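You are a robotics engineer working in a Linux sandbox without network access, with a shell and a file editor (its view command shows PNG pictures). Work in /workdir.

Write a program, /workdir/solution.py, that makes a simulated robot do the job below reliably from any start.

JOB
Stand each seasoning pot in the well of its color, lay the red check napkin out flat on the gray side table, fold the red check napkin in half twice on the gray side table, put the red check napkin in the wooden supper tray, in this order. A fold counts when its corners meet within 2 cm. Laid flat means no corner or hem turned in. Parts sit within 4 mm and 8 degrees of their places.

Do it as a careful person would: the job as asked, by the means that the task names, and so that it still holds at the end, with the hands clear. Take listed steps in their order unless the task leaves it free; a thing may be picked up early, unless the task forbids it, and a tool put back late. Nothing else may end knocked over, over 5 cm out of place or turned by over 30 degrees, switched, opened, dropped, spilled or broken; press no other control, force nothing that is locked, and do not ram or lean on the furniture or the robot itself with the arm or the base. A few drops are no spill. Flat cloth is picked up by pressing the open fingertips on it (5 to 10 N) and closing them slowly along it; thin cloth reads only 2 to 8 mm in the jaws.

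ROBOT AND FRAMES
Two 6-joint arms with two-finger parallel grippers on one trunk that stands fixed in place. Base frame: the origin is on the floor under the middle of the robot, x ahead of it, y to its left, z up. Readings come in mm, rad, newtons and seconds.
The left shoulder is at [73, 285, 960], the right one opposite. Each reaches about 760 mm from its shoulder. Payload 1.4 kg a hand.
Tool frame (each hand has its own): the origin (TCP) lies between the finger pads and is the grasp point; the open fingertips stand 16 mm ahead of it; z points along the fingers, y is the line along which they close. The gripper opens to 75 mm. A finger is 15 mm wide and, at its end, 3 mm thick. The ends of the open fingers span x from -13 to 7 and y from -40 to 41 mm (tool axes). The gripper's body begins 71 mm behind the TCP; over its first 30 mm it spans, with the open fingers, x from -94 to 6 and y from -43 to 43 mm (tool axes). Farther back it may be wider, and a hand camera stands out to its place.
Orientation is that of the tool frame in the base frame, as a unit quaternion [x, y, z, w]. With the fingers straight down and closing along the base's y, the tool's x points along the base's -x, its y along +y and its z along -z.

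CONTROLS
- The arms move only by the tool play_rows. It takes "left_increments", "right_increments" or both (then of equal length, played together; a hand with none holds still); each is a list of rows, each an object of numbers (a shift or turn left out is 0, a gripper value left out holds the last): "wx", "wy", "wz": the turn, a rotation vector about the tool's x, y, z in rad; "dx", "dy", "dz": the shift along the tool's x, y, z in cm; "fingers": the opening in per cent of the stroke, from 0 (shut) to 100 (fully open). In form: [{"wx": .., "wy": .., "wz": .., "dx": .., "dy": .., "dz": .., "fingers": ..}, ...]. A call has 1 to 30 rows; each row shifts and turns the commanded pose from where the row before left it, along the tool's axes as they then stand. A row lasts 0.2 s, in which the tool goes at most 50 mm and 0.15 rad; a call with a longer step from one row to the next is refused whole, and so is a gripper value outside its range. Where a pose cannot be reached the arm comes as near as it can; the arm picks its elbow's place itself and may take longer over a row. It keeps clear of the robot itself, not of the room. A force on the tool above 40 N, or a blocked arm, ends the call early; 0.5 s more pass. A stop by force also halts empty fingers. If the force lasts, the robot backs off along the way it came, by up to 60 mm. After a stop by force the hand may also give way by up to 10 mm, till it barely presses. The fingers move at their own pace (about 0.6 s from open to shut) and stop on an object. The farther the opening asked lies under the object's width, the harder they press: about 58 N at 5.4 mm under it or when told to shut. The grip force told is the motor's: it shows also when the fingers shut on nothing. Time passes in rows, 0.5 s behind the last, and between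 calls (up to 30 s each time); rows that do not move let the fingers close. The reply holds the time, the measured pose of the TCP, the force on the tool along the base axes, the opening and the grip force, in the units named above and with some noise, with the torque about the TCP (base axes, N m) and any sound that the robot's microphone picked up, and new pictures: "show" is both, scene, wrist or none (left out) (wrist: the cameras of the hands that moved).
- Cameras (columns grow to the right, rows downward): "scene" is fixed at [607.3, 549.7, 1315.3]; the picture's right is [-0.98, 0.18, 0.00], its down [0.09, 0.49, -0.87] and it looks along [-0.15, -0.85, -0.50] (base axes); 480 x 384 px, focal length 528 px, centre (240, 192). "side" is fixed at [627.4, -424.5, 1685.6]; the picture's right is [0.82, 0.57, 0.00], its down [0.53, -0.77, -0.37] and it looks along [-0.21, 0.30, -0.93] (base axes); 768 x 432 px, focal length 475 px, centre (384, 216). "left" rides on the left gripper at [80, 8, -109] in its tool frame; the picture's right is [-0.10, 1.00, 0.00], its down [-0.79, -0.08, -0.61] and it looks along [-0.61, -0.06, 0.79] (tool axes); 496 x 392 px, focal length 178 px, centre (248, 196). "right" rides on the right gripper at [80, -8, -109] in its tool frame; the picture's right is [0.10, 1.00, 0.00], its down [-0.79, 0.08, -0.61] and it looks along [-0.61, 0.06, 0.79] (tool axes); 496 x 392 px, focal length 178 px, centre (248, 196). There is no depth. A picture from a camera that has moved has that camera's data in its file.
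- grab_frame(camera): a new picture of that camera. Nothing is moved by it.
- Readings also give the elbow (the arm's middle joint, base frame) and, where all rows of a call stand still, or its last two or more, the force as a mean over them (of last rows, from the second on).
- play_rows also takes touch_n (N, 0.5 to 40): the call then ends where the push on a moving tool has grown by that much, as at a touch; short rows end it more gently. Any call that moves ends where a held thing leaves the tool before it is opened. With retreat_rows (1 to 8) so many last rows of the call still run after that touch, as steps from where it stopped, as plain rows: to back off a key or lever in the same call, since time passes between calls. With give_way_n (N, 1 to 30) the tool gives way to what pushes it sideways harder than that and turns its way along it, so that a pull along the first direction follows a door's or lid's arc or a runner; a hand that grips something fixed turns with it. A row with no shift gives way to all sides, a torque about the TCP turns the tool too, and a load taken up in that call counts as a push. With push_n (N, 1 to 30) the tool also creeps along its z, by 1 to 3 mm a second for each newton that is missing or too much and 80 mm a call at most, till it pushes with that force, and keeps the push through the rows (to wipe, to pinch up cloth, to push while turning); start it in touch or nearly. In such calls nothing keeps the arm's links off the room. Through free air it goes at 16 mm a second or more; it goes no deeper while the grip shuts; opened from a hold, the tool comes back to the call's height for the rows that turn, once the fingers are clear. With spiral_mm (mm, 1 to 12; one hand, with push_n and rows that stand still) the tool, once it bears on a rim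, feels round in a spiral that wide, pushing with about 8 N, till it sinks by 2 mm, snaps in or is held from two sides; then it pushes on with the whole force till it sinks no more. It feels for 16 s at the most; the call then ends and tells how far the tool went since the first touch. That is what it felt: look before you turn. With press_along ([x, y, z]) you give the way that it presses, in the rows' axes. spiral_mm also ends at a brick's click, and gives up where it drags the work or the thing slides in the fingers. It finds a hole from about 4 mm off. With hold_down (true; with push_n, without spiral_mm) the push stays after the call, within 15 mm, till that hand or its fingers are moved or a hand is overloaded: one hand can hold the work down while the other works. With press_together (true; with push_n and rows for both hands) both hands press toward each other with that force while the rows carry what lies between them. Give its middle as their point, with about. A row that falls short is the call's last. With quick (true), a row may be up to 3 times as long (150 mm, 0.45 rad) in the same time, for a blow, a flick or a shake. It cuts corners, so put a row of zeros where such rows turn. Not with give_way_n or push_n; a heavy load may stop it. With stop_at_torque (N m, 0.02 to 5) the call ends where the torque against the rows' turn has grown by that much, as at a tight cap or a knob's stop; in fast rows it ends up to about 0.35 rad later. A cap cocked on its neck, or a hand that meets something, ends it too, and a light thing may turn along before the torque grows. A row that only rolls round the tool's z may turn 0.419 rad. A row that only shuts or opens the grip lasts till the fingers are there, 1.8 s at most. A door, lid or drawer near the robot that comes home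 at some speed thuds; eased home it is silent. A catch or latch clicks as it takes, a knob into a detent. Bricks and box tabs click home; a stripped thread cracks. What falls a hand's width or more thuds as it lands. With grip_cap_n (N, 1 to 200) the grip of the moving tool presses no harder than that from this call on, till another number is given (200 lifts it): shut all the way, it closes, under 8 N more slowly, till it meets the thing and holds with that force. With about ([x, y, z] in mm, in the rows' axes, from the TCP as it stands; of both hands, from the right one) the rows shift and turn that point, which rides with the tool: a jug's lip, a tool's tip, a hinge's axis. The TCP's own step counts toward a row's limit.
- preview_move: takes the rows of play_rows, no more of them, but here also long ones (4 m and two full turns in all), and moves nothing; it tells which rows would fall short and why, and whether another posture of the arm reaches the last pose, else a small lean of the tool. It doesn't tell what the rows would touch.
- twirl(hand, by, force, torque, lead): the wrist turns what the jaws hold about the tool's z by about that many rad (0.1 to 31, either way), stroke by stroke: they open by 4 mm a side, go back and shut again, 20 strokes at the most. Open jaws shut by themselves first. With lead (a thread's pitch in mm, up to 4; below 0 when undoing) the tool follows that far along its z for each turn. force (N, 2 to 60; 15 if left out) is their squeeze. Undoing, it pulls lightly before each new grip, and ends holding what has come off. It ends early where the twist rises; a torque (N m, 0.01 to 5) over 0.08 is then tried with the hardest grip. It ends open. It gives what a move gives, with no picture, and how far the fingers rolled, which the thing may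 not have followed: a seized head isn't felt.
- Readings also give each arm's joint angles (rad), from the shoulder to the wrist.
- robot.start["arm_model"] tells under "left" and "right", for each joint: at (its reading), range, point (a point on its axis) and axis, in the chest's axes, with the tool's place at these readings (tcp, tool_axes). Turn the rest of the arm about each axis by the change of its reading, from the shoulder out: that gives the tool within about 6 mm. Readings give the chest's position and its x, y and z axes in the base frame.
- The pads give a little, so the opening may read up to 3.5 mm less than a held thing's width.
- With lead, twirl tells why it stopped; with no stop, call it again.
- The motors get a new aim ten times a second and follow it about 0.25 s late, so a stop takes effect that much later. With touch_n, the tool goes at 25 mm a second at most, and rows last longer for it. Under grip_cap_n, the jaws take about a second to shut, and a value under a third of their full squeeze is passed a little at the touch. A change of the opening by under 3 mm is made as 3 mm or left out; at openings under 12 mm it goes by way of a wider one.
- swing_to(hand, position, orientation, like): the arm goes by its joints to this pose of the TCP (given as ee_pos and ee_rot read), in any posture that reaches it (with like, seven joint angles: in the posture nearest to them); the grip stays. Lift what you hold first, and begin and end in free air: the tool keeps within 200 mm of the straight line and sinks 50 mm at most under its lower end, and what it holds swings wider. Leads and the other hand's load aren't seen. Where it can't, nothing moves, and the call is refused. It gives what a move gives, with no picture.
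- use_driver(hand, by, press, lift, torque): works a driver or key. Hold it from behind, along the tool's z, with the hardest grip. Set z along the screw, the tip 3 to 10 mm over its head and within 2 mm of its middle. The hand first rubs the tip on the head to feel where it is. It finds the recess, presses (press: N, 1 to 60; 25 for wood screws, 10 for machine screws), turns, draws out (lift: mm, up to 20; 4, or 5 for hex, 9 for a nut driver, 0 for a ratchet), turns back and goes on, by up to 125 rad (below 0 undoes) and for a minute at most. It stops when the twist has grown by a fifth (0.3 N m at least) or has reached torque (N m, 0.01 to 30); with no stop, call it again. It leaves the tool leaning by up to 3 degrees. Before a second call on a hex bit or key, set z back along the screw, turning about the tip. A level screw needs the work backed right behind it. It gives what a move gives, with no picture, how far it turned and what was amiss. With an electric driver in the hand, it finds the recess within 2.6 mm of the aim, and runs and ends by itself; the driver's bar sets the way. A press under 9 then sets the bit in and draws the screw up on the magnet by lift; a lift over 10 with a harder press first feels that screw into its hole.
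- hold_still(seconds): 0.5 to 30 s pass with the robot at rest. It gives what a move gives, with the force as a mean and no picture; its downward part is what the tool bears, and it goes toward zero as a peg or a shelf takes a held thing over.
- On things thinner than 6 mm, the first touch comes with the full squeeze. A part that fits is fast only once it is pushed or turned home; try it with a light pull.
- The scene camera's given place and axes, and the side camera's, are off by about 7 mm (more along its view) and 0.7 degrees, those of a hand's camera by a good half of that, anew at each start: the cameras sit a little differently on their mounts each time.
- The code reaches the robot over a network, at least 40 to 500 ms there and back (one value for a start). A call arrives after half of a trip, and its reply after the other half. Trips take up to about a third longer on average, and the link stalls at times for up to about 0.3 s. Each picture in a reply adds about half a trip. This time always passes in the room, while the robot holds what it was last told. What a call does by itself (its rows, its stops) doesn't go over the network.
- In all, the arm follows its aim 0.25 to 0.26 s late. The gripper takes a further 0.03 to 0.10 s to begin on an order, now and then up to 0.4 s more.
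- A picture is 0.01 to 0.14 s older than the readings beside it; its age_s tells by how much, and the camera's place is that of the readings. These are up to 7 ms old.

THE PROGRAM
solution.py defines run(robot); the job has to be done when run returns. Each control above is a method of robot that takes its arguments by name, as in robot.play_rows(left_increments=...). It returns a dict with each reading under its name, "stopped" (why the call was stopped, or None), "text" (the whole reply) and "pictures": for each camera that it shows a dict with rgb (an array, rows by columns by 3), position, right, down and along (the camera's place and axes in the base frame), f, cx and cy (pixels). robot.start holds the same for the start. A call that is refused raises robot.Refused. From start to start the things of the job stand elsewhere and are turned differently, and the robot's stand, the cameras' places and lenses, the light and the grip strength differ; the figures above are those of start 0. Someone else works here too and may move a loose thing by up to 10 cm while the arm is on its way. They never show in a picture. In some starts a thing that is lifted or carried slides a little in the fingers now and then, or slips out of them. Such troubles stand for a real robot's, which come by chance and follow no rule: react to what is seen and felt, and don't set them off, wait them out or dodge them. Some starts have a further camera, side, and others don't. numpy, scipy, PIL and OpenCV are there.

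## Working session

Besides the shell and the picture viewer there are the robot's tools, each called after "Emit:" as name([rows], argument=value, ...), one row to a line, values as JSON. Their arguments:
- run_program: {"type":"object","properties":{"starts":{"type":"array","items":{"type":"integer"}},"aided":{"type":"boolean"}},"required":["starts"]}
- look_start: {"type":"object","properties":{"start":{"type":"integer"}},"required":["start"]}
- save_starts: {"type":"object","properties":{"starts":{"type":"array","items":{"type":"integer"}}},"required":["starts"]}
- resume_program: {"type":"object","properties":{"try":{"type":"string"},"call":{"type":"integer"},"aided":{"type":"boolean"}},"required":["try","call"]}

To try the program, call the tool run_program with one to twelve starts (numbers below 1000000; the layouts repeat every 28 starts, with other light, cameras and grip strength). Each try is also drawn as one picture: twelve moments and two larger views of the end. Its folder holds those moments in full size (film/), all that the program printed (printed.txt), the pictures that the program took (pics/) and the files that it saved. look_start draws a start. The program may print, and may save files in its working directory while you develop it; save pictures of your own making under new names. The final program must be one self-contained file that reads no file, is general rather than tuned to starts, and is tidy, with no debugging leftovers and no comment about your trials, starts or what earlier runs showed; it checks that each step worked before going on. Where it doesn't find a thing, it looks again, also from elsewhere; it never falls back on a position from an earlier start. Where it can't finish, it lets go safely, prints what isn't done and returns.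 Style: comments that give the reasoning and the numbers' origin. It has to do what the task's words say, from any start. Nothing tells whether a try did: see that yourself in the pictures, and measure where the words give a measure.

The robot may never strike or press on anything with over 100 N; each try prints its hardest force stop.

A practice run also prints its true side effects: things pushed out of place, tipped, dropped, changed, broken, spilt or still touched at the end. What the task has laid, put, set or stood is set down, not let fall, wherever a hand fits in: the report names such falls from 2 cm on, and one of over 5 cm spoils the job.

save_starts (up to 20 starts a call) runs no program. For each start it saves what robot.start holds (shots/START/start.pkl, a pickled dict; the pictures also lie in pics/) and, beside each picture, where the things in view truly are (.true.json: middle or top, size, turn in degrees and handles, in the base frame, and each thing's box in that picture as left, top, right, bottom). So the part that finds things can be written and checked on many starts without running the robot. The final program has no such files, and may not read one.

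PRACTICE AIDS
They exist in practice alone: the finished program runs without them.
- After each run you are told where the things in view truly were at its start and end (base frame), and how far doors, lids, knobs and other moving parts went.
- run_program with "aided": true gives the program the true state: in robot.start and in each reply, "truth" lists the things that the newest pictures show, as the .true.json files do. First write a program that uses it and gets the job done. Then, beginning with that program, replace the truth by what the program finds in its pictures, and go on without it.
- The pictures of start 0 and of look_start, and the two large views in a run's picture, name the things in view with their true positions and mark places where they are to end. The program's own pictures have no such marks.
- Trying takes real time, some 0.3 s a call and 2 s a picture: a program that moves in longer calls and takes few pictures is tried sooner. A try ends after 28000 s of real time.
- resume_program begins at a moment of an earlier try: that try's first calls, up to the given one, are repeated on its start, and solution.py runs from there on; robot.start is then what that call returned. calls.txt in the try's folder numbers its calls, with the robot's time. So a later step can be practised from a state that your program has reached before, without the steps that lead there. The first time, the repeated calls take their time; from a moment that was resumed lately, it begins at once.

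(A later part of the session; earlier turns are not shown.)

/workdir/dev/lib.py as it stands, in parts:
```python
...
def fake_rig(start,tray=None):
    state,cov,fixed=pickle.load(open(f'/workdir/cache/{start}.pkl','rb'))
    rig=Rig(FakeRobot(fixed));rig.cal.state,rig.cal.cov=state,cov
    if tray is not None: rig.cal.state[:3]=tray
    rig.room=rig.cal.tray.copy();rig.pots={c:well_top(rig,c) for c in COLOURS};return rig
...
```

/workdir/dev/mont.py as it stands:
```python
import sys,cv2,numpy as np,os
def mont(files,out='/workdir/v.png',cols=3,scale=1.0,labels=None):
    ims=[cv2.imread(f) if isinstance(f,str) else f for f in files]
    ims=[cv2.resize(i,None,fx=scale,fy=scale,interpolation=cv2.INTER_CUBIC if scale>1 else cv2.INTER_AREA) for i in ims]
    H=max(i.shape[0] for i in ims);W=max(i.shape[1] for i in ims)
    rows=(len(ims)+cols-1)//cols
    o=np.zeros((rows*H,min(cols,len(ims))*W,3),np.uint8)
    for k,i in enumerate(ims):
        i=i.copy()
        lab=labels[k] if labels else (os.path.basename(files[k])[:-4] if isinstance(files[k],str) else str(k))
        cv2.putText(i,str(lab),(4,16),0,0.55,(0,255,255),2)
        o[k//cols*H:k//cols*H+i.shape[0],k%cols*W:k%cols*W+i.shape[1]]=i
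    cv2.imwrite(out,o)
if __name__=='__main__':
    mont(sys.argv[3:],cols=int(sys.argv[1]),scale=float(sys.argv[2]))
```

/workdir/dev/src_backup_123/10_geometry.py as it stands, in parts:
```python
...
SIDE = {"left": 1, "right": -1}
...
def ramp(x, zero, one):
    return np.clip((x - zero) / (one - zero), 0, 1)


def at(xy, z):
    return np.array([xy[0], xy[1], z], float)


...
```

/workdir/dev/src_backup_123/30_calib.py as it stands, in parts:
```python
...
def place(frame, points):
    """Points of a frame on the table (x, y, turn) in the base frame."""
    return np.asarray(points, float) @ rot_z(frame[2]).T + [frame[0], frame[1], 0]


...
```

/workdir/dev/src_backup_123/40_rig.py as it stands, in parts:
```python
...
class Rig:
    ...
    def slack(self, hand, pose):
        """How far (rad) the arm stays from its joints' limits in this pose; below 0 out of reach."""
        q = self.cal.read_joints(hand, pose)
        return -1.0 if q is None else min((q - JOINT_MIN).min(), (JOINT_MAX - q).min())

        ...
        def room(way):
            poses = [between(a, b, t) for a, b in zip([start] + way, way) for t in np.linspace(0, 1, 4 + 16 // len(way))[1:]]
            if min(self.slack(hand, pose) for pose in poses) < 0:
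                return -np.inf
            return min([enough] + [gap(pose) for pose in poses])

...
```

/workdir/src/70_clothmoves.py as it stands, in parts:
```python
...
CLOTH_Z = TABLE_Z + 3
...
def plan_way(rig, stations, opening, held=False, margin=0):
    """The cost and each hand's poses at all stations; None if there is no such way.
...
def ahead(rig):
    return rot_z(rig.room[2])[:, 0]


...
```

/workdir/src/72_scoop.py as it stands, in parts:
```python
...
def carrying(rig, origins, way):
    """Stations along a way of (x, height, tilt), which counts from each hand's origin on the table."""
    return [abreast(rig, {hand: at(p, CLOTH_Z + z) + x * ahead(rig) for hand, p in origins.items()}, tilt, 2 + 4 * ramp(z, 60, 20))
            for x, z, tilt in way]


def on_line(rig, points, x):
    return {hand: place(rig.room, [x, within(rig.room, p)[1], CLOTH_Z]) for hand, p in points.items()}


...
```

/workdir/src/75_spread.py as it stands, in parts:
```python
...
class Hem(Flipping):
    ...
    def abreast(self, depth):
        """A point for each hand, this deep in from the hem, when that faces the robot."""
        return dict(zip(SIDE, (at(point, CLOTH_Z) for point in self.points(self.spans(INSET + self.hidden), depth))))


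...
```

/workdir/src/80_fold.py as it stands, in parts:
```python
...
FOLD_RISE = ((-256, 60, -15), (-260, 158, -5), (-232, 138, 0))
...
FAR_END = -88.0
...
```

View /workdir/v.png

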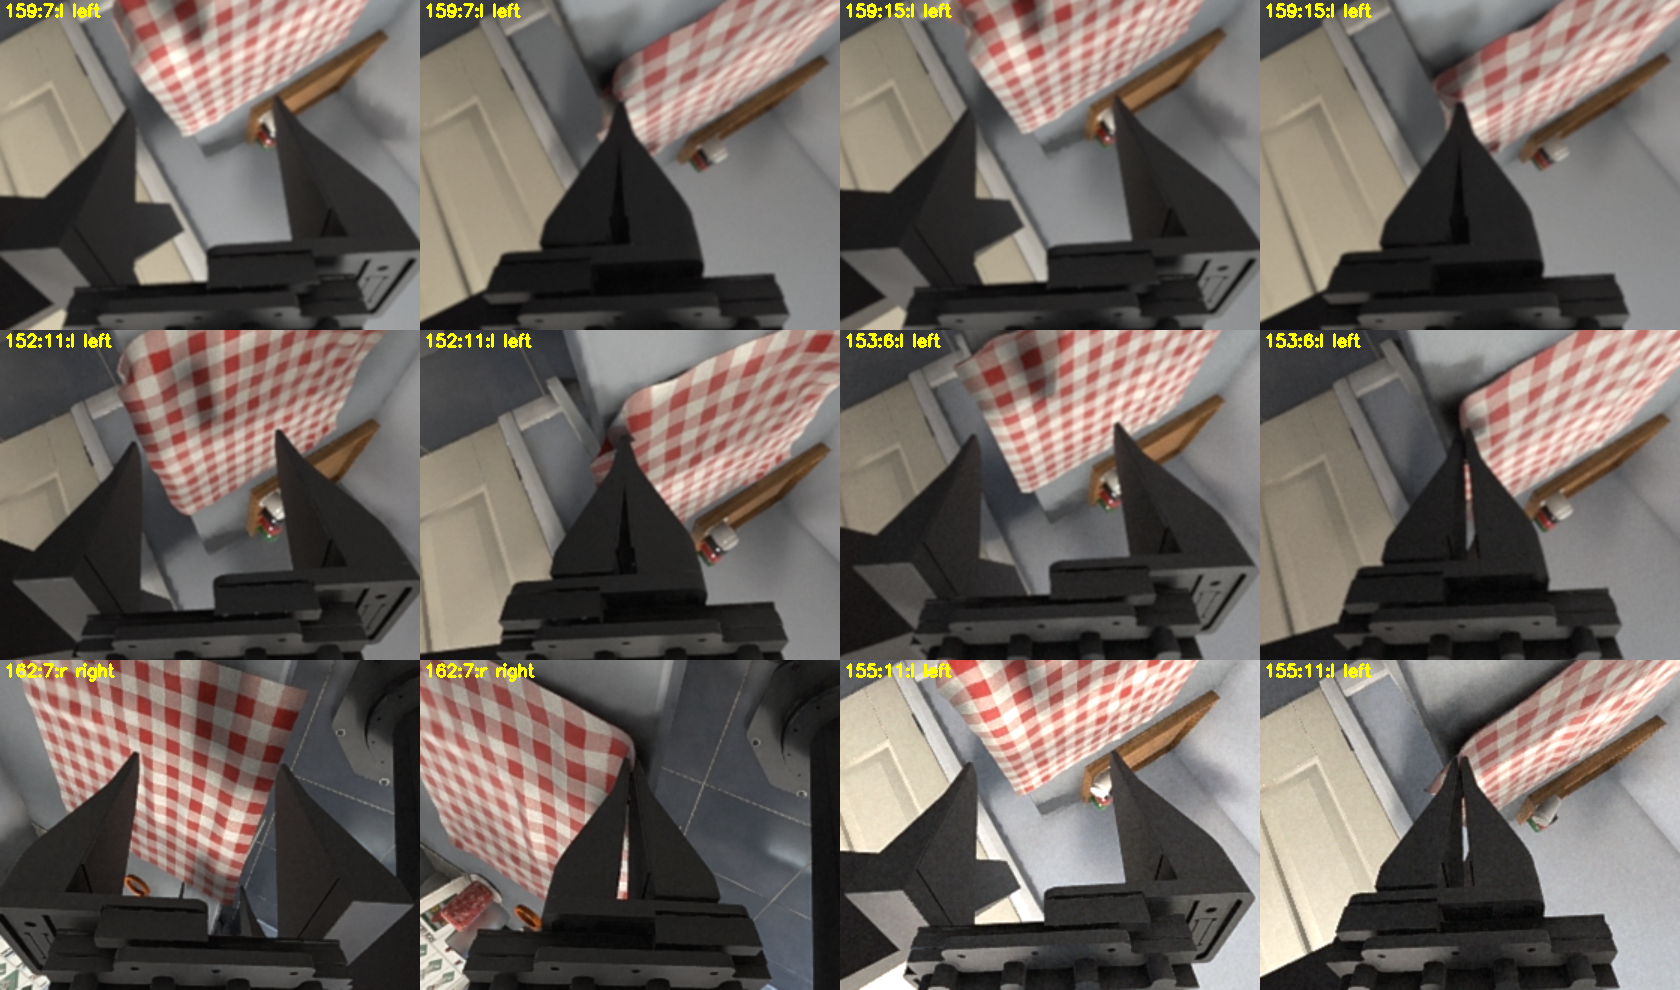

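```bash
cd /workdir; for x in 158:op12 158:op13 158:op14 158:op15 154:op3 154:op4 159:op9; do s=${x%:*}; op=${x#*:}; awk "/^NAP $op /{f=1;print;next} f&&/^NAP/{exit} f" runs/124_start$s/log.txt | grep -vE "STATE|plans" | sed -e 's/np.float64//g' -e 's/\(\.[0-9]\)[0-9]*/\1/g' -e 's/  */ /g' -e 's/, /,/g' | cut -c1-150; done; sed -n '/^class Rig/,$p' src/40_rig.py
```

```text
NAP op12 view 101 [[53,179,743],[-241,170,741],[-247,465,741],[47,466,745]] 0.9 748.0 sides [287,294,295,294] t 1184.5 real 1917 call 0
OP slide [[-252.0,446.0],[-248.0,193.0]] None
 slide [([-190.0,449.0],(-89,12)),([-184.0,197.0],(91,12))] {'left': (7.9),'right': (2.1)}
 lag [array([0.6,0.8,3.4]),array([-0.2,-0.3,1.3])]
NAP op13 view 105 [[53,190,743],[-238,163,741],[-270,452,739],[25,475,745]] 0.9 748.0 sides [286,292,291,296] t 1243.3 real 1970 call 0
OP slide [[-273.0,432.0],[-247.0,185.0]] None
 slide [([-211.0,441.0],(-84,12)),([-183.0,193.0],(96,12))] {'left': (8.1),'right': (1.3)}
 lag [array([-0.7,0.2,3.7]),array([ 0.6,-0.3,2.1])]
NAP op14 view 109 [[39,180,743],[-254,165,741],[-270,456,739],[25,468,745]] 0.9 748.0 sides [288,293,291,295] t 1303.6 real 2024 call 0
OP slide [[-274.0,437.0],[-261.0,188.0]] None
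 slide [([-212.0,443.0],(-87,12)),([-199.0,192.0],(93,12))] {'left': (7.9),'right': (1.3)}
 lag [array([-0.1,-0.7,3.4]),array([-0.3,0.6,0.6])]
NAP op15 view 113 [[39,180,743],[-254,165,741],[-270,456,739],[25,468,745]] 0.9 748.0 sides [288,293,291,295] t 1362.1 real 2078 call 0
OP slide [[-275.0,437.0],[-261.0,188.0]] None
 slide [([-212.0,443.0],(-87,12)),([-199.0,192.0],(93,12))] {'left': (6.8),'right': (1.7)}
 lag [array([-0.1,-0.7,3.7]),array([ 1. ,-0.2,1.5])]
NAP op3 view 51 [[-228,495,741],[-180,213,741],[110,258,742],[57,531,749]] 0.9 757.0 sides [287,286,293,278] t 478.4 real 698 call 0
OP slide [[-226.0,476.0],[-183.0,233.0]] None
 slide [([-168.0,482.0],(-80,12)),([-126.0,238.0],(100,12))] {'left': (7.3),'right': (2.8)}
 lag [array([-1.1,1.6,2.5]),array([0.7,0.6,2.8])]
NAP op4 view 55 [[-274,455,734],[-259,172,739],[34,181,742],[15,463,749]] 0.9 755.0 sides [289,283,293,283] t 541.0 real 767 call 0
OP slide [[-275.0,434.0],[-263.0,192.0]] None
 slide [([-218.0,434.0],(-88,12)),([-206.0,190.0],(92,12))] {'left': (6.7),'right': (2.7)}
 lag [array([-0.2,-0.7,2.4]),array([-0.8,-0.3,1.9])]
NAP op9 view 81 [[-248,140,742],[46,152,741],[44,438,741],[-243,434,751]] 0.9 751.0 sides [294,294,286,287] t 946.2 real 1308 call 0
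OP slide [[-248.0,416.0],[-249.0,162.0]] None
 slide [([-191.0,415.0],(-90,12)),([-192.0,165.0],(90,12))] {'left': (6.4),'right': (2.6)}
 lag [array([ 0.8,-0.3,3.7]),array([0.7,0.2,1.1])]
class Rig:
    """Both arms, commanded by true poses: (position, rotation) pairs in the base frame."""

    def __init__(self, robot):
        self.robot, self.reading = robot, robot.start
        self.command = {hand: read_pose(self.reading, hand) for hand in SIDE}
        self.touched = {}   # hand: its height when a stop or a push last shifted its command
        self.fixed = [name for name in robot.start["pictures"] if name not in SIDE]
        self.cal = Calibration(np.zeros(3), self.fixed + list(SIDE))
        self.room = None   # the tray's frame at the start, which tells where the walls are
        self.pots = {}   # colour: middle of the cap, for the pots that stand somewhere
        self.dice = np.random.default_rng(0)
        self.handled = None   # the colour of the pot that the fingers are meant to touch

    def joints(self, hand):
        return np.delete(self.reading[hand + "_joint angles"], 2)

    def tool(self, hand):
        """Where the hand is."""
        return self.cal.true_tool(hand, self.joints(hand), read_pose(self.reading, hand))

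    def goal(self, hand):
        """Where the hand was last told to be."""
        q = inverse(hand, *self.command[hand])
        return self.cal.true_tool(hand, self.joints(hand) if q is None else q, self.command[hand])

    def opening(self, hand):
        return self.reading[hand + "_gripper_width"]

    def clearance(self, hand, pose, opening=75.0, ignore=None, trunk=True):
        """The least gap between the hand and the trunk or the room, pots included and the table's top left out."""
        points = hand_points(hand, pose, opening)
        x, y, z = np.moveaxis(points, -1, 0)
        u, v, _ = np.moveaxis(within(self.room, points), -1, 0)
        gaps = [WALLS[0] - u, v - WALLS[1]] + trunk * [np.maximum(x - TRUNK_X, z - TRUNK_Z)]
        gaps += [np.max([front - u, right - v, z - top], 0) for front, right, top in NEIGHBOURS]
        gaps += [np.maximum(np.hypot(x - cap[0], y - cap[1]) - POT_RADIUS, z - cap[2] - CAP_RISE)
                 for colour, cap in self.pots.items() if colour != ignore]
        return np.min(gaps, (0, -1))

    def slack(self, hand, pose):
        """How far (rad) the arm stays from its joints' limits in this pose; below 0 out of reach."""
        q = self.cal.read_joints(hand, pose)
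        return -1.0 if q is None else min((q - JOINT_MIN).min(), (JOINT_MAX - q).min())

    def play(self, rows, **options):
        """Play rows for one or both hands; returns why they stopped early, or None."""
        self.reading = self.robot.play_rows(**{hand + "_increments": r for hand, r in rows.items()}, **options)
        lost = self.reading["stopped"] or "push_n" in options or "out of reach" in self.reading["text"]
        for hand in rows:
            p, R = self.command[hand]
            for row in rows[hand]:
                p = p + R @ [10 * row.get(k, 0) for k in ("dx", "dy", "dz")]
                R = R @ rot([row.get(k, 0) for k in ("wx", "wy", "wz")])
            self.command[hand] = p, R
            # A stop or a push shifts the command by an unknown amount. The reading stands in
            # for it, and does so well once the hand has come free of what it touched.
            height = self.tool(hand)[0][2]
            if lost or height > self.touched.get(hand, np.inf) + 8:
                self.command[hand] = read_pose(self.reading, hand)
                self.touched[hand] = height if lost else np.inf
        return self.reading["stopped"]

    def told(self, hand, pose):
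        """What to ask for so that the hand truly gets this pose."""
        q = self.cal.read_joints(hand, pose)
        if q is None:
            raise Trouble(f"the {hand} hand does not reach {pose[0].round()}")
        return forward(hand, q)[:2]

    def allows(self, paths):
        """Whether the robot itself finds that its arms get through these poses and past each other."""
        try:
            text = self.robot.preview_move(**{
                hand + "_increments": increments([self.command[hand]] + [self.told(hand, pose) for pose in poses])
                for hand, poses in paths.items()})["text"]
        except (Trouble, self.robot.Refused) as e:
            LOG('   PREVIEW refused', e)
            return False
        if 'every row' not in text: LOG('   PREVIEW', text[:200])
        return "other arm" not in text and all(float(mm) < 20 for mm in re.findall(r"short by ([\d.]+)", text))

    def move(self, paths, step=40.0, opening=None, **options):
        """Go along straight lines through lists of poses, one list for each hand that moves,
        by `step` mm a row at the most. Returns why the move stopped early, or None."""
        paths = {hand: [self.goal(hand)] + poses for hand, poses in paths.items()}
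        counts = np.max([[1 + int(max(np.linalg.norm(p1 - p0) / step, np.linalg.norm(rotvec(R0.T @ R1)) / min(0.13, step / 120)))
                          for (p0, R0), (p1, R1) in zip(poses, poses[1:])] for poses in paths.values()], 0)
        rows = {}
        for hand, poses in paths.items():
            fine = [between(a, b, (i + 1) / count) for a, b, count in zip(poses, poses[1:], counts) for i in range(count)]
            # The robot keeps clear of itself, but it does not know the room.
            stack = tuple(np.array(part) for part in zip(poses[0], *fine))
            gaps = self.clearance(hand, stack, self.opening(hand) if opening is None else opening, self.handled, trunk=False)
            if gaps.min() < min(0, gaps[0]) - 3:
                raise Trouble(f"the {hand} hand has no way to {poses[-1][0].round()}")
            rows[hand] = increments([self.command[hand]] + [self.told(hand, pose) for pose in fine])
            if opening is not None:
                rows[hand][0]["fingers"] = opening / 0.75
        for first in range(0, counts.sum(), 30):
            if self.play({hand: r[first:first + 30] for hand, r in rows.items()}, **options):
                return self.reading["stopped"]
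        return None

    def go(self, paths, **options):
        """A move through free air, where nothing should stop it."""
        stopped = self.move(paths, **options)
        if stopped:
            raise Trouble(stopped)

    def grip(self, openings, **options):
        self.play({hand: [{"fingers": mm / 0.75}] for hand, mm in openings.items()}, **options)

    def look(self, name):
        """A new picture, placed by the calibration, with the hands masked out."""
        view = View(name, self.robot.grab_frame(camera=name)["pictures"][name], self.reading)
        self.cal.pose_view(view)
        if name in SIDE:
            view.hide_hand(view.tool, view.opening)
        return view

    def travel(self, hand, pose, opening=None, step=40.0):
        """Go from one pose above all things to another, by the roomiest of a few ways."""
        start = self.goal(hand)
        floor = min(start[0][2], pose[0][2])
        hub = np.array([330.0, 240 * SIDE[hand], max(floor, 930)])
        out, back = [(p - 110 * outward(hand, p) + 20 * UP, R) for p, R in (start, pose)]
        ways = [[pose], [(pose[0], start[1]), pose], [(start[0], pose[1]), pose], [back, pose], [out, pose],
                [out, back, pose], [(hub, start[1]), (hub, pose[1]), pose]]
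        q0, q1 = inverse(hand, *start), inverse(hand, *pose)
        if q0 is not None and q1 is not None:
            arc = [forward(hand, q)[:2] for q in np.linspace(q0, q1, int(abs(q1 - q0).max() / 0.25) + 2)[1:-1]]
            ways.append([(at(p, max(p[2], floor)), R) for p, R in arc] + [pose])
        other = arm_balls(OTHER[hand], self.goal(OTHER[hand]))

        def gap(pose):
            return min(self.clearance(hand, pose, self.opening(hand)), gap_between(arm_balls(hand, pose), other) + 10)

        enough = min(20, gap(start) - 2, gap(pose) - 2)

        def room(way):
            poses = [between(a, b, t) for a, b in zip([start] + way, way) for t in np.linspace(0, 1, 4 + 16 // len(way))[1:]]
            if min(self.slack(hand, pose) for pose in poses) < 0:
                return -np.inf
            return min([enough] + [gap(pose) for pose in poses])

        rooms = [room(way) for way in ways]
        while max(rooms) < min(enough, 4) and len(ways) < 80:
            p, R = between(start, pose, self.dice.uniform(0, 0.6))
            p = p + self.dice.normal(0, 70, 3)
            ways.append([(at(p, max(p[2], floor)), R @ rot(self.dice.normal(0, 0.25, 3))), pose])
            rooms.append(room(ways[-1]))
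        for k in np.argsort(-np.array(rooms), kind="stable"):
            # A way with ample room needs no second opinion.
            if rooms[k] >= 20 or self.allows({hand: ways[k]}):
                return self.go({hand: ways[k]}, opening=opening, step=step)
        raise Trouble(f"the {hand} hand has no way to {pose[0].round()}")

    def settle(self, hand, pose, tolerance=0.8):
        """The soft joints come to rest a little off their command; move it until they don't."""
        for _ in range(3):
            miss = pose[0] - self.tool(hand)[0]
            if np.linalg.norm(miss) > tolerance:
                self.go({hand: [(self.goal(hand)[0] + miss, pose[1])]}, step=10)

    def rise(self, hands, mm, **options):
        self.go({hand: [(self.goal(hand)[0] + mm * UP, self.goal(hand)[1])] for hand in hands}, **options)

    def press(self, hand, rows, newtons, **options):
        """Press straight down, however the hand leans."""
        return self.play({hand: rows}, push_n=newtons, press_along=(-self.tool(hand)[1][2]).tolist(), **options)

    def park(self, hand):
        """High up in front of its own shoulder, out of the other hand's way."""
        self.travel(hand, (np.array([215.0, 320 * SIDE[hand], 1000]), aim(0, 5)))

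    def park_both(self):
        """The hand that is nearer to the trunk may be in the other one's way."""
        first, second = sorted(SIDE, key=lambda hand: self.tool(hand)[0][0])
        try:
            self.park(first)
        except Trouble:
            first, second = second, first
            self.park(first)
        self.park(second)

    def look_from(self, hand, pose):
        self.travel(hand, pose)
        return self.look(hand)

    def vantage(self, hand, target, height, heading, lean, tilt=0.0):
        """A pose with the TCP at `height` from which the camera sees `target` just above the
        fingertips. It leans further if the arm is too short, and stands further ahead if the trunk
        is in the way. None if there is no such pose."""
        for more, ahead in [(5 * k, 0) for k in range(9)] + [(0, 20 * k) for k in range(1, 8)]:
            R = aim(heading, lean + more) @ rot_x(np.radians(tilt))
            sight = R @ [-0.33, 0, 0.94]
            camera = R @ [80, 0, -109]
            p = target + sight * (height + camera[2] - target[2]) / sight[2] - camera + [ahead, 0, 0]
            if self.slack(hand, (p, R)) > 0.1 and self.clearance(hand, (p, R)) > 25:
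                return p, R
        return None

    def calibrate(self):
        """Find the tray, then look at it with each hand from several sides. Returns the pictures."""
        views = [View(name, picture, self.reading) for name, picture in self.robot.start["pictures"].items()]
        tray = find_tray(views)
        if tray is None:
            raise Trouble("the tray is not to be seen")
        self.cal.state[:3] = tray
        for view in views:
            if view.name in self.fixed:
                self.cal.see_tray(view, rough=True)
        self.room = self.cal.tray.copy()
        self.park("left")
        tours = {"right": [(-110, 0, 960, 0, 10, 0), (-90, 30, 900, -40, 5, 10), (-100, 60, 940, -30, 15, -10),
                           (-140, 20, 880, 15, 0, -8), (-80, 90, 960, 10, 15, 12)],
                 "left": [(-70, 60, 960, -70, 30, 0), (-90, 60, 900, -45, 35, 12), (-60, 80, 920, -90, 30, -15),
                          (-60, 70, 990, -60, 40, 0), (-70, 90, 880, -65, 25, 5)]}
        seen = []
        for hand, tour in tours.items():
            poses = [self.vantage(hand, place(self.cal.tray, [x, y, 750]), *angles) for x, y, *angles in tour]
            views = [self.look_from(hand, pose) for pose in poses if pose]
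            self.cal.see_fingertips(views)
            fits = 0
            for view in views + views[:2]:
                view.free[:] = 1
                self.cal.pose_view(view)
                view.hide_hand(view.tool, view.opening)
                fits += self.cal.see_tray(view, rough=fits < 2)
            if fits < 2:
                raise Trouble(f"the {hand} hand's camera does not find the tray")
            self.park(hand)
            seen += views
        self.room = self.cal.tray.copy()
        return seen
```

```bash
cd /workdir; cp -r src dev/src_backup_124; cat dev/t81.py; sed -n 30,80p dev/lib.py; cat dev/ed.py; grep -n "^class Map" -A32 src/20_view.py; cat runs/124_start*/log.txt runs/123_start*/log.txt | grep "^   slide" | sed -e 's/.*{//' -e 's/np.float64//g' | python3 -c "
import sys,numpy as np
a=np.array([list(eval('{'+l).values()) for l in sys.stdin]);print(len(a),np.percentile(a,[2,10,25,50,75,90,98],axis=0).T.round(1))"
```

```text
from sights import *
import lib,time
lib.DEBUG_STATE=lib.DEBUG_JUDGED=lambda *a:0
lib.LOG=lambda *a: print(*a) if a[0].startswith(('OP','   swept')) else 0
for w in sys.argv[1:]:
  r,op=w.split(':')
  for tag,S,nn in list(surveys([r],op+'$'))[:1]:
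    rig=kin_rig(int(r.split('start')[1]),S); print('==',tag,nn['lies_open'],rig.room[:2].round())
    N=Napkin(rig); lib.survey_cloth=lambda rig:S; sh=OpenSheet(rig,S); print(sh.insets,[sh.flap(a*sh.left,b*sh.ahead) for a in (1,-1) for b in (-1,1)])
    try:
        N.step(); N.step()
    except Trouble as e: print('TROUBLE',e)
    def __init__(s, fixed):
        s.start={'pictures':{n:None for n in fixed},'t':1}
        for h in SIDE:
            p,R=np.array([215.,320*SIDE[h],1000]),aim(0,5)
            s.start.update({h+'_ee_pos':p,h+'_ee_rot':Rotation.from_matrix(R).as_quat(),h+'_joint angles':np.insert(inverse(h,p,R),2,0),h+'_gripper_width':75.})
def fake_rig(start,tray=None):
    state,cov,fixed=pickle.load(open(f'/workdir/cache/{start}.pkl','rb'))
    rig=Rig(FakeRobot(fixed));rig.cal.state,rig.cal.cov=state,cov
    if tray is not None: rig.cal.state[:3]=tray
    rig.room=rig.cal.tray.copy();rig.pots={c:well_top(rig,c) for c in COLOURS};return rig
def LOG(*a): pass
class KinRobot(FakeRobot):
    """kinematic stand-in, to catch slips of the pen; pictures: a flat image warped from a Sight"""
    Refused=RuntimeError
    def __init__(s,fixed,S=None):
        super().__init__(fixed);s.r=dict(s.start,stopped=None,text='',t=0);s.S=S;s.n=0
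        for h in SIDE: s.r[h+'_ft_force']=[0,0,0];s.r[h+'_moment']=[0,0,0]
    def play_rows(s,**k):
        s.r=dict(s.r);s.n+=1
        for h in SIDE:
            rows=k.get(h+'_increments')
            if not rows: continue
            assert 1<=len(rows)<=30
            p,R=read_pose(s.r,h)
            for row in rows:
                d=np.array([10*row.get(a,0) for a in ('dx','dy','dz')]);w=[row.get(a,0) for a in ('wx','wy','wz')]
                assert np.linalg.norm(d)<=(150 if k.get("quick") else 50) and np.linalg.norm(w)<=.15,row
                json.dumps(row)
                p=p+R@d;R=R@rot(w)
                if 'fingers' in row: assert 0<=row['fingers']<=100;s.r[h+'_gripper_width']=max(row['fingers']*.75,1.5)
            q=inverse(h,p,R)
            s.r.update({h+'_ee_pos':p,h+'_ee_rot':Rotation.from_matrix(R).as_quat()})
            if q is not None: s.r[h+'_joint angles']=np.insert(q,2,0)
        return s.r
    def preview_move(s,**k):
        assert all(len(r)<=30 for r in k.values());json.dumps(k);return {'text':'every row is in reach'}
    def grab_frame(s,camera):
        p,R=read_pose(s.r,camera if camera in SIDE else 'right');g=-SIDE.get(camera,-1)
        A=R@np.array([[.1*g,1,0],[-.79,.08*g,-.61],[-.61,.06*g,.79]]).T
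        pic=dict(rgb=np.full((392,496,3),120,np.uint8),position=p+R@[80,-8*g,-109],right=A[:,0],down=A[:,1],along=A[:,2],f=178,cx=248,cy=196)
        if s.S is not None and camera in SIDE:
            v=View(camera,pic,s.r);s.rig.cal.pose_view(v)
            im=s.S.read(s.S.rgb,v.on_plane(np.stack(np.meshgrid(np.arange(496)+.5,np.arange(392)+.5),-1),742));pic['rgb']=np.where(im>0,im,120).clip(0,255).astype(np.uint8)
        return {'pictures':{camera:pic}}
def kin_rig(start,S=None):
    rig=fake_rig(start,None if S is None else S.tray);rig.robot=KinRobot(rig.fixed,S);rig.robot.rig=rig;return rig
def ANGLES(R):
    d = R @ [0, 1, 0]; return int(round(np.degrees(np.arctan2(-d[0], d[1])))), int(round(np.degrees(np.arccos(-R[2, 2])))), int(round(np.degrees(np.arcsin(R[2,1]))))
def DEBUG_LOOK(*a): pass
def DEBUG_HOVER(*a): pass
def DEBUG_SYM(*a): pass
class Ed:
    def __init__(s, f): s.f = '/workdir/src/' + f; s.s = open(s.f).read()
    def sub(s, a, b, all=False):
        assert a in s.s, a
        s.s = s.s.replace(a, b) if all else s.s.replace(a, b, 1); s.save(); return s
    def cut(s, a, b, new=''):
        i = s.s.index(a); j = s.s.index(b, i) if b else len(s.s); s.s = s.s[:i] + new + s.s[j:]; s.save(); return s
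    def save(s): open(s.f, 'w').write(s.s)
180 [[ 4.9  5.9  6.5  7.3  7.9  9.2 10.4]
 [ 0.8  2.2  3.3  4.3  5.6  6.1  7. ]]
```

```bash
cd /workdir/dev; ls ../cache | tr '\n' ' ' | cut -c1-300; cat > t91.py <<'E'
from lib import *
import lib
for s in (152,156,157,158,154,146,137,108):
    try: rig=fake_rig(s)
    except Exception as e: print(s,e);continue
    for w,y in ((252,313),(104,340),(104,360)):
        pts={h:place(rig.room,[0,y+g*w/2,CLOTH_Z]) for h,g in SIDE.items()}
        out=[]
        for tilt,care in ((35,6),(35,60),(45,60),(55,60)):
            way=((-100, 88, 15), (-60, 52, tilt*.75), (-40, 26, tilt), (-35, 6, tilt))
            st=carrying(rig,on_line(rig,pts,0),FOLD_RISE)+[abreast(rig,{h:at(p,CLOTH_Z+z)+x*ahead(rig) for h,p in on_line(rig,pts,FAR_END).items()},t,2+care*ramp(z,60,20)) for x,z,t in way]
            plan=plan_way(rig,st,20)
            if not plan: out.append(None);continue
            r=[]
            for h,(p,R) in plan[1][-1].items():
                n=R[:,1]*np.sign(R[0,1]);r.append((int(np.degrees(np.arctan2(-n[2],n[0]))),int(np.degrees(np.arcsin(n[1]))),int(np.degrees(np.arcsin(R[1,2]))),round(float(rig.slack(h,(p,R))),2)))
            out.append((round(plan[0]),r))
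        print(s,rig.room[:2].round(),w,y,str(out).replace(' ',''))
E
python3 t91.py
```

```text
0.pkl 1.pkl 10.pkl 100.pkl 101.pkl 102.pkl 103.pkl 104.pkl 105.pkl 106.pkl 107.pkl 108.pkl 109.pkl 110.pkl 111.pkl 112.pkl 113.pkl 114.pkl 115.pkl 116.pkl 117.pkl 118.pkl 119.pkl 12.pkl 120.pkl 121.pkl 122.pkl 123.pkl 124.pkl 125.pkl 126.pkl 127.pkl 128.pkl 129.pkl 130.pkl 131.pkl 132.pkl 133.pkl 13
152 [ 532. -383.] 252 313 [(9,[(20,4,-19,0.43),(20,-3,11,0.52)]),(39,[(20,2,-11,0.29),(35,0,20,0.12)]),(76,[(31,6,-26,0.24),(30,-3,11,0.24)]),(159,[(28,0,-31,0.33),(26,3,24,0.35)])]
152 [ 532. -383.] 104 340 [(30,[(21,6,-26,0.56),(13,-6,45,0.74)]),(67,[(21,6,-26,0.56),(25,-12,49,0.64)]),(74,[(32,8,-34,0.43),(32,5,38,0.28)]),(113,[(44,10,-41,0.31),(42,-9,34,0.21)])]
152 [ 532. -383.] 104 360 [(24,[(22,8,-34,0.74),(35,0,36,0.33)]),(66,[(21,6,-26,0.57),(24,-10,42,0.75)]),(73,[(32,8,-34,0.43),(32,5,38,0.3)]),(116,[(44,10,-41,0.29),(42,-9,34,0.22)])]
156 [ 582. -380.] 252 313 [(26,[(21,7,-26,0.33),(20,-5,19,0.16)]),(78,[(21,7,-26,0.33),(20,-3,11,0.09)]),(164,[(18,0,-31,0.42),(16,3,24,0.24)]),(348,[(15,7,-30,0.63),(13,-2,24,0.44)])]
156 [ 582. -380.] 104 340 [(33,[(22,8,-34,0.41),(11,-3,38,0.75)]),(79,[(22,8,-34,0.41),(22,5,37,0.08)]),(121,[(34,10,-42,0.18),(34,-10,42,0.17)]),(195,[(16,-3,-39,0.57),(33,-6,45,0.12)])]
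156 [ 582. -380.] 104 360 [(30,[(22,8,-34,0.49),(24,-10,42,0.58)]),(78,[(22,8,-34,0.49),(22,5,37,0.08)]),(120,[(34,10,-42,0.27),(34,-10,42,0.18)]),(195,[(16,-3,-39,0.58),(33,-6,45,0.15)])]
157 [ 534. -332.] 252 313 [(9,[(20,5,-19,0.38),(20,-2,11,0.43)]),(46,[(20,3,-11,0.27),(35,0,27,0.11)]),(84,[(31,7,-27,0.17),(30,-2,11,0.11)]),(166,[(28,0,-31,0.23),(26,3,24,0.3)])]
157 [ 534. -332.] 104 340 [(31,[(21,7,-27,0.5),(13,-6,45,0.83)]),(68,[(21,7,-27,0.5),(25,-11,49,0.73)]),(81,[(32,9,-34,0.34),(32,6,37,0.24)]),(118,[(44,10,-42,0.18),(44,-10,41,0.37)])]
157 [ 534. -332.] 104 360 [(24,[(22,9,-34,0.64),(22,6,37,0.6)]),(68,[(21,7,-27,0.5),(24,-10,42,0.83)]),(80,[(32,9,-34,0.33),(32,6,37,0.24)]),(122,[(44,10,-42,0.15),(44,-10,41,0.39)])]
158 [ 532. -482.] 252 313 [(16,[(21,6,-26,0.44),(20,-3,11,0.41)]),(66,[(21,6,-26,0.44),(20,-1,3,0.41)]),(111,[(18,0,-31,0.61),(30,-1,3,0.13)]),(173,[(28,0,-31,0.12),(28,0,-31,0.08)])]
158 [ 532. -482.] 104 340 [(28,[(24,10,-42,0.74),(22,5,38,0.33)]),(53,[(22,8,-34,0.46),(35,0,36,0.08)]),(98,[(34,10,-42,0.42),(32,-8,34,0.3)]),(138,[(31,3,-38,0.09),(44,-10,42,0.08)])]
158 [ 532. -482.] 104 360 [(26,[(22,8,-34,0.57),(22,5,38,0.36)]),(49,[(22,8,-34,0.57),(35,0,36,0.11)]),(99,[(32,8,-34,0.06),(34,-10,42,0.42)]),(137,[(31,3,-38,0.27),(44,-10,42,0.12)])]
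154 [ 532. -432.] 252 313 [(10,[(20,4,-19,0.36),(20,-3,11,0.49)]),(45,[(20,4,-19,0.36),(35,0,20,0.08)]),(78,[(31,6,-26,0.19),(30,0,-3,0.2)]),(163,[(28,0,-31,0.33),(26,3,24,0.28)])]
154 [ 532. -432.] 104 340 [(24,[(22,8,-34,0.68),(22,5,38,0.49)]),(68,[(21,6,-26,0.42),(25,-11,49,0.67)]),(82,[(32,8,-34,0.27),(32,5,38,0.19)]),(120,[(44,10,-42,0.15),(42,-8,34,0.14)])]
154 [ 532. -432.] 104 360 [(25,[(22,8,-34,0.76),(22,5,38,0.52)]),(43,[(22,8,-34,0.76),(35,0,36,0.25)]),(80,[(32,8,-34,0.39),(32,5,38,0.22)]),(118,[(44,10,-42,0.27),(42,-8,34,0.15)])]
146 [ 482. -334.] 252 313 [(9,[(20,2,-11,0.63),(20,-3,11,0.57)]),(13,[(35,0,-27,0.41),(35,0,20,0.24)]),(53,[(30,4,-19,0.47),(30,-3,11,0.31)]),(83,[(40,4,-19,0.18),(40,-5,19,0.11)])]
146 [ 482. -334.] 104 340 [(31,[(35,0,-27,0.43),(13,-6,45,0.82)]),(51,[(35,0,-27,0.43),(22,5,38,0.76)]),(71,[(31,6,-26,0.59),(35,-12,49,0.64)]),(100,[(41,6,-26,0.3),(45,-12,49,0.57)])]
146 [ 482. -334.] 104 360 [(28,[(35,0,-27,0.42),(13,-6,45,0.83)]),(50,[(35,0,-27,0.42),(22,5,38,0.76)]),(71,[(31,6,-26,0.59),(34,-10,42,0.72)]),(99,[(41,6,-26,0.3),(45,-12,49,0.57)])]
137 [ 584. -484.] 252 313 [(24,[(6,-3,-24,0.41),(20,-3,11,0.23)]),(107,[(8,0,-31,0.58),(20,-1,3,0.22)]),(212,[(5,7,-30,0.74),(21,3,-38,0.11)]),(320,[(15,7,-30,0.35),(28,-13,24,0.09)])]
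137 [ 584. -484.] 104 340 [(31,[(24,10,-42,0.31),(22,-9,34,0.41)]),(94,[(24,10,-42,0.31),(22,5,38,0.11)]),(131,[(23,6,-45,0.36),(34,-10,42,0.15)]),(206,[(16,-4,-39,0.12),(33,-6,45,0.08)])]
137 [ 584. -484.] 104 360 [(31,[(11,3,-38,0.62),(24,-10,42,0.53)]),(87,[(24,10,-42,0.43),(22,5,38,0.14)]),(129,[(23,6,-45,0.46),(32,-9,34,0.07)]),(218,[(16,-4,-39,0.29),(33,-6,45,0.12)])]
108 [ 585. -330.] 252 313 [(12,[(20,5,-19,0.39),(20,-4,19,0.3)]),(62,[(20,3,-11,0.26),(20,-4,19,0.3)]),(130,[(31,7,-27,0.11),(16,3,24,0.41)]),(209,[(28,0,-31,0.2),(26,-9,17,0.07)])]
108 [ 585. -330.] 104 340 [(30,[(21,7,-27,0.5),(13,-6,45,0.79)]),(74,[(21,7,-27,0.5),(25,-11,49,0.69)]),(103,[(32,9,-34,0.29),(34,-10,42,0.37)]),(137,[(31,3,-38,0.33),(33,-6,45,0.37)])]
108 [ 585. -330.] 104 360 [(29,[(21,7,-27,0.51),(13,-6,45,0.8)]),(74,[(21,7,-27,0.51),(24,-10,42,0.72)]),(105,[(32,9,-34,0.29),(34,-10,42,0.31)]),(138,[(31,3,-38,0.31),(33,-6,45,0.32)])]
```

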